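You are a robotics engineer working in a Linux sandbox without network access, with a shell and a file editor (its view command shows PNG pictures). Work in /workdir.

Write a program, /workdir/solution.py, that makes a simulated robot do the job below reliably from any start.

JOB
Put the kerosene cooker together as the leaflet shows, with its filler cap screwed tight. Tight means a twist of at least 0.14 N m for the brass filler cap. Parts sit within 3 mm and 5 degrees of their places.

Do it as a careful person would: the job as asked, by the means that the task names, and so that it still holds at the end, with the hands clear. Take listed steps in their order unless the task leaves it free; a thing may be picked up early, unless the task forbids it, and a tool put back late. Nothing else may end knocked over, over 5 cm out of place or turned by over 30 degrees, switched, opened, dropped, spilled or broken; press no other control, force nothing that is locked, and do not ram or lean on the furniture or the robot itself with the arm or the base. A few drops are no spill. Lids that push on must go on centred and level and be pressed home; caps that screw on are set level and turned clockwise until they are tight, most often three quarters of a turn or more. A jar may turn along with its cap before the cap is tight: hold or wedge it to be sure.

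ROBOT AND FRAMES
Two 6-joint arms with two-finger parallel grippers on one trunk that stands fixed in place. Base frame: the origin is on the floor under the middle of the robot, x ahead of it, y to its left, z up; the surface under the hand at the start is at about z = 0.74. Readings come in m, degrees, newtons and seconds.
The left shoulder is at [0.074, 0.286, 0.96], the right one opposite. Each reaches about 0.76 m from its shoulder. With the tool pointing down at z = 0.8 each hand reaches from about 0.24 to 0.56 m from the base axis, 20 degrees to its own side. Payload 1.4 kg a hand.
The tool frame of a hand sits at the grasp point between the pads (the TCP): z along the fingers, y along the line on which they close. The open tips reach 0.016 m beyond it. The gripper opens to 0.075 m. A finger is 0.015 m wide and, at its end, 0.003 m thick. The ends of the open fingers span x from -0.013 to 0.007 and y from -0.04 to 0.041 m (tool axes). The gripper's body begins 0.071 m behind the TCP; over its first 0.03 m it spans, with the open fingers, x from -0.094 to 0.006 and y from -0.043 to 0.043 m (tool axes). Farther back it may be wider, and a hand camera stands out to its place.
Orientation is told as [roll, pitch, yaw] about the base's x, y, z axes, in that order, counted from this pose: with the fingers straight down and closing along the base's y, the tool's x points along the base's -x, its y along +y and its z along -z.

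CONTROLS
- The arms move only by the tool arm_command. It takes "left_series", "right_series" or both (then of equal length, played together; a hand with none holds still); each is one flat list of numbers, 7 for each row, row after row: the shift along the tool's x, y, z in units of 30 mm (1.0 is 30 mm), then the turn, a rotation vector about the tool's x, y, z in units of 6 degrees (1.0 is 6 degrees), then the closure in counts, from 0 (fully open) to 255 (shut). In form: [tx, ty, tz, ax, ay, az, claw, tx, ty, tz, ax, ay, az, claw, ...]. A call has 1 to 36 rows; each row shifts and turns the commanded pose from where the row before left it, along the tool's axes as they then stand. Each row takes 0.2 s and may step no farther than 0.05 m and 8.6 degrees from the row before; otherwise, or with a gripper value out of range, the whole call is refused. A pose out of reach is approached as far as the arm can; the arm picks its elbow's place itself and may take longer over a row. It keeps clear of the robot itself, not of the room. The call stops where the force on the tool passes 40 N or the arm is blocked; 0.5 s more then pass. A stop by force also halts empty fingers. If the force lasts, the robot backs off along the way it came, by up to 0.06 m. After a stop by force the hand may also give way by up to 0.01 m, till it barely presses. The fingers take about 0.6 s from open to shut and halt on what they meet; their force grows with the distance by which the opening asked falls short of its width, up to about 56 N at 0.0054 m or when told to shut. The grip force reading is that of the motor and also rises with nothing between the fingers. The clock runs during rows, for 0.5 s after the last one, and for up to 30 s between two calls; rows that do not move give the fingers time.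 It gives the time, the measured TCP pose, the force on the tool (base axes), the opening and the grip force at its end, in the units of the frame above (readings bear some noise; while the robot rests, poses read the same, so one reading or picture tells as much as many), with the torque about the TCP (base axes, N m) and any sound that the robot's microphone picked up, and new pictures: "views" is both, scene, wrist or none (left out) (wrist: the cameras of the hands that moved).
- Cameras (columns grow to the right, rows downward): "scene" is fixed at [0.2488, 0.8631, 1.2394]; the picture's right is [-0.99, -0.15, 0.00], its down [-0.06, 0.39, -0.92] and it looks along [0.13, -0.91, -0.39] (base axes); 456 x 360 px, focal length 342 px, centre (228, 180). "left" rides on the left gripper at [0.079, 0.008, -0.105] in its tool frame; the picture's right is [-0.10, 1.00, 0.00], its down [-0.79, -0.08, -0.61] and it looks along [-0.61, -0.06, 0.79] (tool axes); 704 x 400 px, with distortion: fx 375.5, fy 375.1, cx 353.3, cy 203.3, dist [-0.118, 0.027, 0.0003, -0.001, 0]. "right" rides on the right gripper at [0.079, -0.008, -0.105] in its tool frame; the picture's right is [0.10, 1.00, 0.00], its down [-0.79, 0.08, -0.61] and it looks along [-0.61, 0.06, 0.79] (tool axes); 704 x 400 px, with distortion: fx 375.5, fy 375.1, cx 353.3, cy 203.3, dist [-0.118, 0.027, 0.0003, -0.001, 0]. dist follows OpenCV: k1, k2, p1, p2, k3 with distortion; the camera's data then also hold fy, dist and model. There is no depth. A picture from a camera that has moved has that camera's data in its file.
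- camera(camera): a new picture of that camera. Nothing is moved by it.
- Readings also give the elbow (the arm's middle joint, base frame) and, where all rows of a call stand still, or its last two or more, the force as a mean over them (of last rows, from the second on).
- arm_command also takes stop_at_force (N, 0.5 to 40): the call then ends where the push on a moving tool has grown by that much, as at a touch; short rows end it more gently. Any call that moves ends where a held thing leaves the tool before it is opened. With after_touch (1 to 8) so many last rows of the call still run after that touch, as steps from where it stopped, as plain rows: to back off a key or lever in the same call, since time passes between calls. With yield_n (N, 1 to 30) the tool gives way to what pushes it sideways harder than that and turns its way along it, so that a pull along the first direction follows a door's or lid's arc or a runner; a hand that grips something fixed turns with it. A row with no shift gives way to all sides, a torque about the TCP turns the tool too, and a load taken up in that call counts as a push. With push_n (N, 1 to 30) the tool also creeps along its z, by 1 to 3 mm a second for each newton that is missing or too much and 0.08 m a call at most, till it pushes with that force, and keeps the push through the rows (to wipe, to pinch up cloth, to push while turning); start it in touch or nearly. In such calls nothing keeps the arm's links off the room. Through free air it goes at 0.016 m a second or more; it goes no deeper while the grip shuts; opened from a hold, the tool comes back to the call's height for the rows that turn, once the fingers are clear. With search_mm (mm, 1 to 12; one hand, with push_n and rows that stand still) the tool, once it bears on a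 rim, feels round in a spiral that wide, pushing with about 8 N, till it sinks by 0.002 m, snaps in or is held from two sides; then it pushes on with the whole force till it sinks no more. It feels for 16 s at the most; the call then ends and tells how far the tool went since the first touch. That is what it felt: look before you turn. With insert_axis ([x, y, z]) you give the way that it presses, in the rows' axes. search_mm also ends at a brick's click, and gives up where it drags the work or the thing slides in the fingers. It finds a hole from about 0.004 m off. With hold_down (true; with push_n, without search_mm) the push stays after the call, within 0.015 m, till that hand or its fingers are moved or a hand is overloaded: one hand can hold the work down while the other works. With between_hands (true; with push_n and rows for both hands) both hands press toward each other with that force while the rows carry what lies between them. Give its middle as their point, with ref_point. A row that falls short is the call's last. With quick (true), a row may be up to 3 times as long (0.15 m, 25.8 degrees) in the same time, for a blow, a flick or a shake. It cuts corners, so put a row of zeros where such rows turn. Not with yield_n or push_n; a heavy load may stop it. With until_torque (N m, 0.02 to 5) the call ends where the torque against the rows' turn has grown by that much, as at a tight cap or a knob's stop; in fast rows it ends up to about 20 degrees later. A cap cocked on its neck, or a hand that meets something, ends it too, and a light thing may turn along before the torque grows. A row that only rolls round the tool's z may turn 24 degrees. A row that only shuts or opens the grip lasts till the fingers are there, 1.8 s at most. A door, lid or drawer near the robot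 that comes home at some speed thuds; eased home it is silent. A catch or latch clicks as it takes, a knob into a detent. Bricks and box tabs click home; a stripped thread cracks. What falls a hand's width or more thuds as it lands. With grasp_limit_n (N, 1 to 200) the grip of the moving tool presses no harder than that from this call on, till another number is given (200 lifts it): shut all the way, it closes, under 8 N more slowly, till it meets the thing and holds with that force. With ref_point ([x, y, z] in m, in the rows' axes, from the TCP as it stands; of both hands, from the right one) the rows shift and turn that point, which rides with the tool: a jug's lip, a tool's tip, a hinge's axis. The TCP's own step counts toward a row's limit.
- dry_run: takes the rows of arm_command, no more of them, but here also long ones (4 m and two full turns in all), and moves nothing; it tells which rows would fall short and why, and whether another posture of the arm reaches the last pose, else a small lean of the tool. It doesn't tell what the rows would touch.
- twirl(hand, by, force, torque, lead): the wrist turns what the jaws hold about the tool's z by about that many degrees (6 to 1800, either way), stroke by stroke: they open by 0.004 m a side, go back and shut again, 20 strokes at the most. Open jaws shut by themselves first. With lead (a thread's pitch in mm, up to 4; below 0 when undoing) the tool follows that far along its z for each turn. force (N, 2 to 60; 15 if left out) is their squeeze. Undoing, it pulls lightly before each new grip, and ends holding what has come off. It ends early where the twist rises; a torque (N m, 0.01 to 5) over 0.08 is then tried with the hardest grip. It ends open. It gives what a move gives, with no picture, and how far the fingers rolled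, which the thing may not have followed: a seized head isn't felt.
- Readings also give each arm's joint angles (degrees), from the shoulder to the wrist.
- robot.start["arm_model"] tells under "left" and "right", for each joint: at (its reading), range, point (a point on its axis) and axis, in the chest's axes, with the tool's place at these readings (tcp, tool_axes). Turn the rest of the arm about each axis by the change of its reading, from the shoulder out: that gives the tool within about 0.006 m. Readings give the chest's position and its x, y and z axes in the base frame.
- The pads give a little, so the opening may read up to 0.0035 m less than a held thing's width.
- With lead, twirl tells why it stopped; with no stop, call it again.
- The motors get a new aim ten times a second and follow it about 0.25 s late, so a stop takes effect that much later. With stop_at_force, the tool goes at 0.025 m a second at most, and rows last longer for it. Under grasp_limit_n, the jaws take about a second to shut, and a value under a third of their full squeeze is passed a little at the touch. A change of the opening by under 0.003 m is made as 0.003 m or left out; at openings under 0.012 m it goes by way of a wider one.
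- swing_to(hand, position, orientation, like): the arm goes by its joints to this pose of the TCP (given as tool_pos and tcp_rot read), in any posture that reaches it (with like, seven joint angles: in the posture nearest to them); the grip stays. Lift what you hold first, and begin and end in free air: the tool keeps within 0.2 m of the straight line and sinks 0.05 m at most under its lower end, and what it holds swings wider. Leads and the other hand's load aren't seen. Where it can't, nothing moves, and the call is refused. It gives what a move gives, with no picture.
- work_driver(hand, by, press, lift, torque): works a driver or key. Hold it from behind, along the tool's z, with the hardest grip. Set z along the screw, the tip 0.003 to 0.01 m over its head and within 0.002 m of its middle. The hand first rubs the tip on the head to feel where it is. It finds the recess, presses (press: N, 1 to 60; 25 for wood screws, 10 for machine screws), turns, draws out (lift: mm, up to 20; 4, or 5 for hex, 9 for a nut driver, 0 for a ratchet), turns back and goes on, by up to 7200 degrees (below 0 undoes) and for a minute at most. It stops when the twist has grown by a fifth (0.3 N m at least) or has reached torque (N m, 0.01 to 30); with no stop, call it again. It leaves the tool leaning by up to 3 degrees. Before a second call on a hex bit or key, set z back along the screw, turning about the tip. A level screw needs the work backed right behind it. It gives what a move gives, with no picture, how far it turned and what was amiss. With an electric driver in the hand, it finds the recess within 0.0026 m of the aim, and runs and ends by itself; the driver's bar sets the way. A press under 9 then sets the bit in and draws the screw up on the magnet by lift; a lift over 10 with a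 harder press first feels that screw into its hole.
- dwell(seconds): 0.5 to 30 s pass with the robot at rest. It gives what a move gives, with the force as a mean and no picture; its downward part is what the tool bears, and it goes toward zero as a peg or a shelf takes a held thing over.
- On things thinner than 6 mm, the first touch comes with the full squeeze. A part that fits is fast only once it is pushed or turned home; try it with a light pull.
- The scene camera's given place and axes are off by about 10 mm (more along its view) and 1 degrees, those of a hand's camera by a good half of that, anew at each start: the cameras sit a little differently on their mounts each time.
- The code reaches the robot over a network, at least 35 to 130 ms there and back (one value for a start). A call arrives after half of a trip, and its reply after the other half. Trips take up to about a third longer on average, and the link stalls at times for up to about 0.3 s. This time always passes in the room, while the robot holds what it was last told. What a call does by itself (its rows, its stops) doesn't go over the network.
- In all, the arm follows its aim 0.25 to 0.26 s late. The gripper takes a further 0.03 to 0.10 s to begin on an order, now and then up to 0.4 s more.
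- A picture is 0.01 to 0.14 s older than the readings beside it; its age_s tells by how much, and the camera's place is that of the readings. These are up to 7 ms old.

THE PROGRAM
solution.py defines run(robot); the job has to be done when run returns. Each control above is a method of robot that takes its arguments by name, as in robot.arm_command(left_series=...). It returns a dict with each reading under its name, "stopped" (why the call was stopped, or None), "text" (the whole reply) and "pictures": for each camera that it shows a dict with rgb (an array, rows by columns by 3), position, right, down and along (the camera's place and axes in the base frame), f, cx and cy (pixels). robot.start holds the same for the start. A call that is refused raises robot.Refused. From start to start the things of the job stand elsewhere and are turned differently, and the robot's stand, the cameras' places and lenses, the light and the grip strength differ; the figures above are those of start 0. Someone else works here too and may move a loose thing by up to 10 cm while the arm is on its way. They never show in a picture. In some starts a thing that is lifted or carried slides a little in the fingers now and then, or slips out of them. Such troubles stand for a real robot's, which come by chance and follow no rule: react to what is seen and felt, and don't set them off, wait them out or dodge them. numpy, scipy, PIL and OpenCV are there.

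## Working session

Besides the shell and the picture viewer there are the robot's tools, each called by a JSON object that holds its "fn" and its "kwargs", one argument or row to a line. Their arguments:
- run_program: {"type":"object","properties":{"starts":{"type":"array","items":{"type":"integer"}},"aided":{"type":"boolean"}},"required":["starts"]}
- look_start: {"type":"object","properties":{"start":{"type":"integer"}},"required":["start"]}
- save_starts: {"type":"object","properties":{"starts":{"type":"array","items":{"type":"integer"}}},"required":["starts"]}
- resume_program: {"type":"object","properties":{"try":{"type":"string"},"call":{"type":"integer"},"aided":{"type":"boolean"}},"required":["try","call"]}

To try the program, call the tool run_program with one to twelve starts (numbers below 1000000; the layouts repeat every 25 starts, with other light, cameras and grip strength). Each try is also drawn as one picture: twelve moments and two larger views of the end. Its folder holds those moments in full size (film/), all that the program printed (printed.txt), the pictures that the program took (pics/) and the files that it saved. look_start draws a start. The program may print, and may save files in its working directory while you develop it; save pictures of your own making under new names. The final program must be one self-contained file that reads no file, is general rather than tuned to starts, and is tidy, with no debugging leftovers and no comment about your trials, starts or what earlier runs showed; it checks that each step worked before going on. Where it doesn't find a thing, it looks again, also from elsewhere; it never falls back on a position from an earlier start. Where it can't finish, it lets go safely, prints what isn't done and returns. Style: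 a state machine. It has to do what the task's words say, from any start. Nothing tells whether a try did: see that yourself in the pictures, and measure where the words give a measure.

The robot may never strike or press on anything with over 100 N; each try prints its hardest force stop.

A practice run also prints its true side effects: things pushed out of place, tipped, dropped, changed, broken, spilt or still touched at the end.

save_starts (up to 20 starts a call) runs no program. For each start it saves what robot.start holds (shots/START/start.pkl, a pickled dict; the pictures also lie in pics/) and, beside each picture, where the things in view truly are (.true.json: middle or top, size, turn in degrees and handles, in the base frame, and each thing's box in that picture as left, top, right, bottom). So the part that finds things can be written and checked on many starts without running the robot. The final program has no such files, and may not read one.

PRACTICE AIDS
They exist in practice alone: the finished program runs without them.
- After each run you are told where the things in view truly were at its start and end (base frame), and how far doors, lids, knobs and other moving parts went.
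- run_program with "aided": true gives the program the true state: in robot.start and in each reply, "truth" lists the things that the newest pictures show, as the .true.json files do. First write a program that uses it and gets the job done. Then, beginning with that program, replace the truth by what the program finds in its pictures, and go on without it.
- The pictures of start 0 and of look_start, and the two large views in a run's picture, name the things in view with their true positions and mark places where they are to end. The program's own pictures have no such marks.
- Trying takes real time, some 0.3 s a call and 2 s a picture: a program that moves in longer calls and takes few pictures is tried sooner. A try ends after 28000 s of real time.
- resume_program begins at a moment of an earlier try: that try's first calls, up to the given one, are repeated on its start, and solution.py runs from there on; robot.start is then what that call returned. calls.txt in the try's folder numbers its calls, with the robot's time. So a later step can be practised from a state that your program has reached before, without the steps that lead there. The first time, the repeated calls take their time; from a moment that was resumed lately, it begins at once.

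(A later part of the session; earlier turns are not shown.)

```bash
cd /workdir && cat src/f_plan.py; cat tools/hook.py; cat tools/ed.py; cat tools/r5.py
```

```text
# ---------------------------------------------------------------- choosing views and grasps

PAD = np.array([-2.5, 0, 8]) * MM
PITCHES = np.array([-10, 0, 10, 20, 28, 36, 44, 52, 60]) * DEG
STEEP_PITCHES = np.array([-70, -60, -52, -44, -36, -20, 70, 80]) * DEG
ANY_WAY = np.arange(24) * 15 * DEG
FOUR_WAYS = np.arange(4) * 90 * DEG


class Hold:
    """How a kind of part is pinched and let down (mm from its foot, N, degrees).

    radius, bearing: where round its axis; tip: how low the fingers reach; thick: what lies between
    them; opening: the opening to come and go with; clear: how far over its seat it is free of other
    parts; lead: how far it goes down into its seat; tilts: how it can rest on a table.
    """

    def __init__(self, radius, tip, thick, opening, clear, lead, weight, tilts, bearing=0):
        self.radius, self.tip, self.thick = radius * MM, tip * MM, thick * MM
        self.opening, self.clear, self.lead = opening * MM, clear * MM, lead * MM
        self.weight, self.tilts, self.bearing = weight, np.array(tilts) * DEG, bearing * DEG
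        self.ways = FOUR_WAYS if bearing else ANY_WAY

    def grasp(self, pitch, hand=1):
        """The tool's pose in the part's frame."""
        below = max(8.5 * (np.cos(pitch) + np.sin(pitch)), 5.4 * np.cos(pitch) - 5.1 * np.sin(pitch))
        pads = pose(leaning(hand * np.pi / 2, pitch), (self.radius, 0, self.tip + below * MM))
        return spin(self.bearing) @ pads @ pose(at=-PAD * (pitch != 0, 1, 1))

    def grasps(self, pitches):
        return [self.grasp(pitch, hand) for pitch in pitches for hand in ((1, -1) if self.radius else (1,))]


HOLDS = {
    "cap": Hold(0, 3.5, 27, 44, 6, 6, 0.3, (0, 180, 90)),
    "burner": Hold(0, 56, 13.4, 32, 10, 10, 2.5, (0, 74, 144)),
    "inner sleeve": Hold(0, 62.5, 13.4, 32, 35, 9, 1, (0, 87)),
    "outer sleeve": Hold(37.2, 62, 2, 15, 79, 8, 0.7, (0, 90)),
    "jacket": Hold(48.4, 76, 2, 15, 79, 8, 1.6, (0, 90)),
    "leg": Hold(0, 112, 12.6, 28, 14, 14, 0.4, (90, 50)),
    "support": Hold(73.3, 2.5, 27.4, 42, 14, 14, 2.6, (0, 180), 45),
}


def strain(joints):
    """A cost for postures with a stretched elbow or a wrist near its ends."""
    q = np.moveaxis(joints / DEG, -1, 0)
    return ((np.maximum(60 - q[2], 0) / 22) ** 2 + (np.maximum(abs(q[3]) - 70, 0) / 15) ** 2
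            + ((q[4] - 90) / 45) ** 2 + (q[5] / 90) ** 2 + (np.maximum(abs(q[5]) - 95, 0) / 12) ** 2)


def posture_costs(room, tools, heights, outward=UP, ample=6 * MM):
    """Cost of moving straight out from each of some tool poses, and back; inf if that can't be."""
    stack = np.array([pose(at=height * outward) @ tools for height in heights])
    joints = room.world.joints_for(room.side, stack)
    costs = np.full(len(tools), np.inf)
    fine = in_reach(room.side, joints, 2 * DEG).all(0)
    if fine.any():
        joints = joints[:, fine]
        gaps = room.clearance(joints.reshape(-1, 6)).reshape(len(heights), -1)
        tight = (np.maximum(1 - gaps / ample, 0) ** 2).mean(0) + np.maximum(1 - gaps[-1] / 0.015, 0) / 3
        costs[fine] = np.where(gaps.min(0) > 0.3 * MM, strain(joints).max(0) + 6 * tight, np.inf)
    return costs


def way_in(thing, frames, tools):
    """The direction from which the fingers come to a part, and from how far."""
    if tilt_of(frames).max() < 45 * DEG:
        return frames[..., :3, 2], thing.shape.height - HOLDS[thing.kind].tip
    return -tools[..., :3, 2], 0.025


def best_reach(room, thing, frames, grasp):
    """The cheapest of some poses of a loose part to have the fingers at: (cost, pose)."""
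    outward, depth = way_in(thing, frames, frames @ grasp)
    costs = posture_costs(room, frames @ grasp, (0, 0.012, depth + 0.015), outward)
    return costs.min(), frames[costs.argmin()]


def best_seating(room, thing, seat, grasp):
    """The cheapest turn of a part about its axis on its seat: (cost, pose)."""
    hold = HOLDS[thing.kind]
    frames, top = seat @ spin(hold.ways), max(hold.clear, thing.shape.height - hold.tip)
    costs = posture_costs(room, frames @ grasp, (0, 0.012, top + 0.015))
    return costs.min(), frames[costs.argmin()]


def takings(world, thing, frame):
    """The grasps by which a part at a pose can be taken: (cost, side, turned pose, grasp)."""
    hold, upright = HOLDS[thing.kind], tilt_of(frame) < 45 * DEG
    grasps = hold.grasps(PITCHES if upright else np.r_[PITCHES, STEEP_PITCHES])
    if thing.kind == "cap" and not upright:
        grasps += [thing.shape.flipped(np.eye(4)) @ grasp for grasp in grasps]
    for side in SIDES:
        room = Room(world, side, hold.opening, skip=[thing], alone=True)
        room.things.append((thing.shape, inverse(frame)))
        for grasp in grasps:
            cost, turned = best_reach(room, thing, frame @ spin(hold.ways), grasp)
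            if np.isfinite(cost):
                yield cost, side, turned, grasp


def plan_seating(world, thing, frame, seat):
    """The best grasp to take a part straight to its seat, as in takings, or None."""
    rooms = {side: Room(world, side, HOLDS[thing.kind].opening, skip=[thing], alone=True) for side in SIDES}
    liked = (0 if thing.kind == "cap" else 20) * DEG
    plans = [(cost + best_seating(rooms[side], thing, seat, grasp)[0]
              + ((np.arcsin(grasp[2, 0]) - liked) / (30 * DEG)) ** 2, side, turned, grasp)
             for cost, side, turned, grasp in takings(world, thing, frame) if grasp[2, 2] < 0]
    return min((plan for plan in plans if np.isfinite(plan[0])), key=lambda plan: plan[0], default=None)


def free_places(world, thing, side, grasp):
    """Poses on the bare board at which a hand can set a part down: (cost, pose), one for each tilt."""
    hold, shape, relief = HOLDS[thing.kind], thing.shape, Relief(world, [thing])
    spots = grid((0.26, -0.42), (0.5, 0.42), 0.04)
    near = spots[:, None] + grid((-1, -1), (1.01, 1.01), 0.1) * (shape.reach + 0.03)
    spots = spots[(abs(relief.at(near) - BOARD_TOP) < MM).all(1)]
    room = Room(world, side, hold.opening, skip=[thing], alone=True)
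    spots = spots[np.argsort(length(spots - SHOULDER[side][:2] * (1, 0.5) - (0.3, 0)))[:8]]
    for tilt in (0, 9, -9, 90, -90, 100, -100) if len(spots) else ():
        if abs(tilt) < 45 or thing.kind == "cap":
            frames = spin(ANY_WAY) @ pose(turn((1, 0, 0), tilt * DEG)) @ spin(-np.arctan2(grasp[1, 1], grasp[0, 1]))
            frames = (pose(at=np.c_[spots, np.zeros(len(spots))])[:, None] @ frames).reshape(-1, 4, 4)
            cost, frame = best_reach(room, thing, shift(z=MM) @ relief.lower(shape, frames), grasp)
            if np.isfinite(cost):
                yield cost + (tilt % 90 > 0) + 4 * (abs(tilt) > 45), frame


def plan_detour(world, thing, seat):
    """A grasp and a place to set a part down first, so that it can then go to its seat."""
    options = [(cost + more, side, turned, grasp, place)
               for cost, side, turned, grasp in takings(world, thing, world.frame_of(thing))
               for more, place in free_places(world, thing, side, grasp)]
    for option in sorted(options, key=lambda option: option[0])[:12]:
        place = option[-1]
        axis = UP if tilt_of(place) < 45 * DEG else unit(place[:3, 2] * (1, 1, 0))
        rested = pose(swing(place[:3, 2], axis) @ place[:3, :3], place[:3, 3])
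        if plan_seating(world, thing, Relief(world, [thing]).lower(thing.shape, rested), seat):
            return option
    raise Trouble(f"no grasp takes the {thing.kind} to its place")


def plan_strokes(world, cap, seat):
    """The arm and grasp to screw the cap with, the bearing at which strokes begin, and their length."""
    hold, plans = HOLDS["cap"], []
    for side, pitch in itertools.product(SIDES, np.array([0, 8, 16]) * DEG):
        room, grasp = Room(world, side, hold.opening, skip=[cap], alone=True), hold.grasp(pitch)
        costs = posture_costs(room, seat @ spin(-ANY_WAY) @ grasp, (0, 0.012, 0.035))
        for count in range(4, 11):
            worst = np.max([np.roll(costs, -k) for k in range(count + 1)], 0)
            plans.append((worst.min() + 10 / count + 5 * pitch, side, grasp, -ANY_WAY[worst.argmin()],
                          ANY_WAY[count]))
    cost, *plan = min(plans, key=lambda plan: plan[0])
    if not np.isfinite(cost):
        raise Trouble("no hand can turn the cap")
    return plan


def viewpoint(world, side, marks, distance=0.24, elevation=45 * DEG, across=(), ignore=(), swept=()):
    """Joint readings from which a camera sees marks well, and not along the bearings in across.

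    ignore: things that do not count as being in the way; swept: readings that the other arm will pass.
    """
    chance, count, middle = world.chance, 2500, marks.mean(0)
    bearing, rise = chance.uniform(-np.pi, np.pi, count), chance.uniform(8 * DEG, 80 * DEG, count)
    far = distance * np.exp(chance.uniform(-0.25, 0.7, count))
    ray = np.c_[np.cos(rise) * np.cos(bearing), np.cos(rise) * np.sin(bearing), -np.sin(rise)]
    rot = (turn(UP, bearing) @ turn((0, -1, 0), np.pi / 2 - rise) @ turn(UP, chance.normal(0, 0.35, count))
           @ turn((1, 0, 0), chance.normal(0, 0.25, count)) @ turn((0, 1, 0), chance.uniform(0.3, 0.6, count))
           @ DOWN)
    joints = world.joints_for(side, pose(rot, middle - far[:, None] * ray - rot @ world.eye(side)[:3, 3]))
    cost = (3 * np.log(far / distance) ** 2 + ((rise - elevation) / 0.6) ** 2 + 0.25 * strain(joints)
            + 0.7 * length((joints - world.joints[side]) * JOINT_COST)
            + sum(2.5 * np.cos(bearing - other) ** 2 for other in across))
    order = [k for k in np.argsort(cost) if np.isfinite(cost[k])]
    room = Room(world, side)
    other = room.other
    room.other = np.vstack([other] + [arm_balls(world, other_side(side), passed) for passed in swept])
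    order = list(itertools.islice(
        (k for k in order if in_reach(side, joints[k], 3 * DEG) and room.clearance(joints[[k]]) > 0.022), 60))
    if not order:
        raise Trouble(f"no place for the {side} camera")
    sight = Sight(world.lens[side])
    world.cover_hand(sight, side, inverse(world.eye(side)), 8)
    screens = [(thing.shape, inverse(world.frame_of(thing))) for thing in world.known()
               if thing not in ignore and thing.parent != side]
    for k in order:
        camera = world.camera(side, joints[k])
        eye = camera[:3, 3]
        seen = sight.shows(carry(inverse(camera), marks), 15)
        for shape, back in screens:
            seen &= ~shape.hides(carry(back, marks), carry(back, eye))
        way, balls = unit(marks - eye), other[:, :3] - eye
        nearest = np.clip(way @ balls.T, 0, length(marks - eye)[:, None] - 0.03)
        seen &= (length(nearest[..., None] * way[:, None] - balls) > other[:, 3]).all(1)
        cost[k] += 8 * (1 - seen.mean())
    return joints[order[cost[order].argmin()]]




# ======== development harness
import pickle, time as _time, traceback
np.set_printoptions(precision=1,suppress=True,linewidth=200)
_print=print;_F=[]
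def dprint(*a,**k):
    if not _F: _F.append(open('dev.txt','w'))
    _print(*a,file=_F[0],flush=True)
PICS=[];TRUTH={};_U=spread(1,1,1,1,1,1);NOTES=[]
def kind_of(name):
    for k in('inner sleeve','outer sleeve','tank','burner','jacket','leg','support','cap','board'):
        if k in name: return k
def tframe(t):
    k=kind_of(t['name']);return k,pose(turn(UP,t['yaw']*DEG),[*t['centre'][:2],.752 if k=='board' else t['foot_top_z'][0]])
class Spy:
    def __init__(s,r): s.r=r;s.start=r.start;s.n=0;s.truth=r.start.get('truth');s.last=r.start;s.pic=None;s.Refused=r.Refused
    def __getattr__(s,name):
        def call(**k):
            r=getattr(s.r,name)(**k);s.n+=1
            if name=='camera': s.truth=r.get('truth');s.pic=r['pictures'][k['camera']]
            elif 'clock' in r:
                s.last=r
                if r.get('stopped'): dprint('  STOP',s.n,r['stopped']);NOTES.append('STOP%d'%s.n)
                snd=[l for l in r['text'].split('\n') if 'sound' in l.lower() or 'heard' in l.lower()]
                if snd: dprint('  SOUND',s.n,snd);NOTES.append('SND%d'%s.n)
            return r
        return call
def terr(c,thing):
    """estimate less truth, both relative to the tank"""
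    w=c.world;T=[t for t in SPY.truth or [] if kind_of(t['name'])==thing.kind]
    for t in SPY.truth or []:
        if kind_of(t['name'])=='tank': TRUTH['tank']=tframe(t)[1]
    if not T or c.tank.base is None or 'tank' not in TRUTH: return ''
    if thing.base is None: return f"{thing.kind} lost: "+str([(t['centre'],t['tilt']) for t in T])
    F=inverse(w.frame_of(c.tank))@w.frame_of(thing);m=carry(F,(0,0,thing.shape.height/2))
    t=min(T,key=lambda t:length(carry(inverse(TRUTH['tank']),t['centre'])-m));tm=carry(inverse(TRUTH['tank']),t['centre'])
    return f"| true {tm*1e3} tilt {t['tilt']} yaw {t['yaw']} err {(m-tm)*1e3} est tilt {angle_between(F[:3,2],UP)/DEG:.1f}"
def dump(w): return (w.state.copy(),w.cover.astype(np.float32),[(t.kind,t.base,t.parent if not isinstance(t.parent,Thing) else w.things.index(t.parent)) for t in w.things])
_snap=Crew.snap
def snap(c,side,focus=None):
    w=c.world;pre=dump(w)
    view=_snap(c,side,focus);pic=dict(SPY.pic);pic['rgb']=cv2.imencode('.png',pic['rgb'])[1]
    PICS.append(dict(side=side,pic=pic,truth=SPY.truth,joints=dict(w.joints),width=dict(w.width),pre=pre,call=SPY.n,cam=w.camera(side),frames=[(t.kind,w.frame_of(t)) for t in w.known()],focus=focus and w.things.index(focus),scores={w.things.index(t):s for t,s in view.scores.items()}))
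    o=''
    if c.part.base is not None and c.tank.base is not None and length(np.array(c.offset(c.step)[:2]))<.12: a,h,k=c.offset(c.step);o=f'off {a*1e3:.1f} {h*1e3:.1f} {k/DEG:.1f}'
    dprint(f'  p{len(PICS)-1} c{SPY.n} {side[0]} w{w.width[side]*1e3:.1f}',' '.join('%s%.0f'%(t.kind[:3].upper() if t is c.part else t.kind[:1],100*s) for t,s in view.scores.items()),o,terr(c,c.part))
    return view
Crew.snap=snap
def _wrap(name):
    f=getattr(Job,name)
    def g(c,*a,**k):
        dprint(f'{name} [{c.part.kind}] c{SPY.n} t{SPY.last["clock"]:.0f} cpu{_time.process_time():.0f} {c.arm.side} q{c.arm.joints/DEG}',*[x.kind for x in a if isinstance(x,Thing)])
        try: return f(c,*a,**k)
        except Trouble as e:
            if not getattr(e,'told',0): e.told=1;dprint('  TROUBLE',e);NOTES.append(f'c{SPY.n}:{e}')
            raise
    setattr(Job,name,g)
for _n in 'survey seek approach pick put_aside carry_over align lower release check screw inspect recover finish'.split(): _wrap(_n)
_ps=plan_strokes
def plan_strokes(*a):
    r=_ps(*a);dprint('  strokes',r[0],'pitch %.0f first %.0f span %.0f'%(np.arccos(-r[1][2,2])/DEG,r[2]/DEG,r[3]/DEG));return r
_sweep=Arm.sweep
def sweep(a,tools,push=0.):
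    _sweep(a,tools,push)
    if push: dprint(f'   sweep c{SPY.n} M{np.array(a.reply[a.side+"_moment"])*100} F{a.reply[a.side+"_contact_force"]} w{a.width*1e3:.1f} g{a.reply[a.side+"_grip_force"]} j6 {a.joints[5]/DEG:.0f} lag {(a.aim-a.joints)/DEG}')
Arm.sweep=sweep
def run(robot):
    global SPY
    SPY=Spy(robot);c=Job(SPY)
    try: globals().get('experiment',Job.run)(c)
    except Exception: dprint(traceback.format_exc());_print(traceback.format_exc()[-400:])
    finally:
        _print(f'c{SPY.n} p{len(PICS)} t{SPY.last["clock"]:.0f} cpu{_time.process_time():.0f}',NOTES)
        pickle.dump(dict(start=dict(robot.start),pics=PICS),open('log.pkl','wb'))
def sub(p,*pairs):
    p='/workdir/'+p;s=open(p).read()
    for a,b in pairs:
        assert s.count(a)==1,(p,a,s.count(a));s=s.replace(a,b)
    open(p,'w').write(s)
def between(p,a,b,new):
    p='/workdir/'+p;s=open(p).read();assert s.count(a)==1,(p,a,s.count(a));i=s.index(a);j=s.index(b,i+len(a)) if b else len(s)
    open(p,'w').write(s[:i]+new+s[j:])
# r5.py run k k k ... : overlays
from dv import *
log=load(sys.argv[1]);ims=[]
for k in map(int,sys.argv[2:]):
    w,v,sc=rebuild(log,k);ims.append(overlay(w,v,text=f'{k} '+' '.join('%s%.0f'%(t.kind[0],100*s) for t,s in sc.items())))
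montage(ims,2,'/workdir/v/a.png')
```

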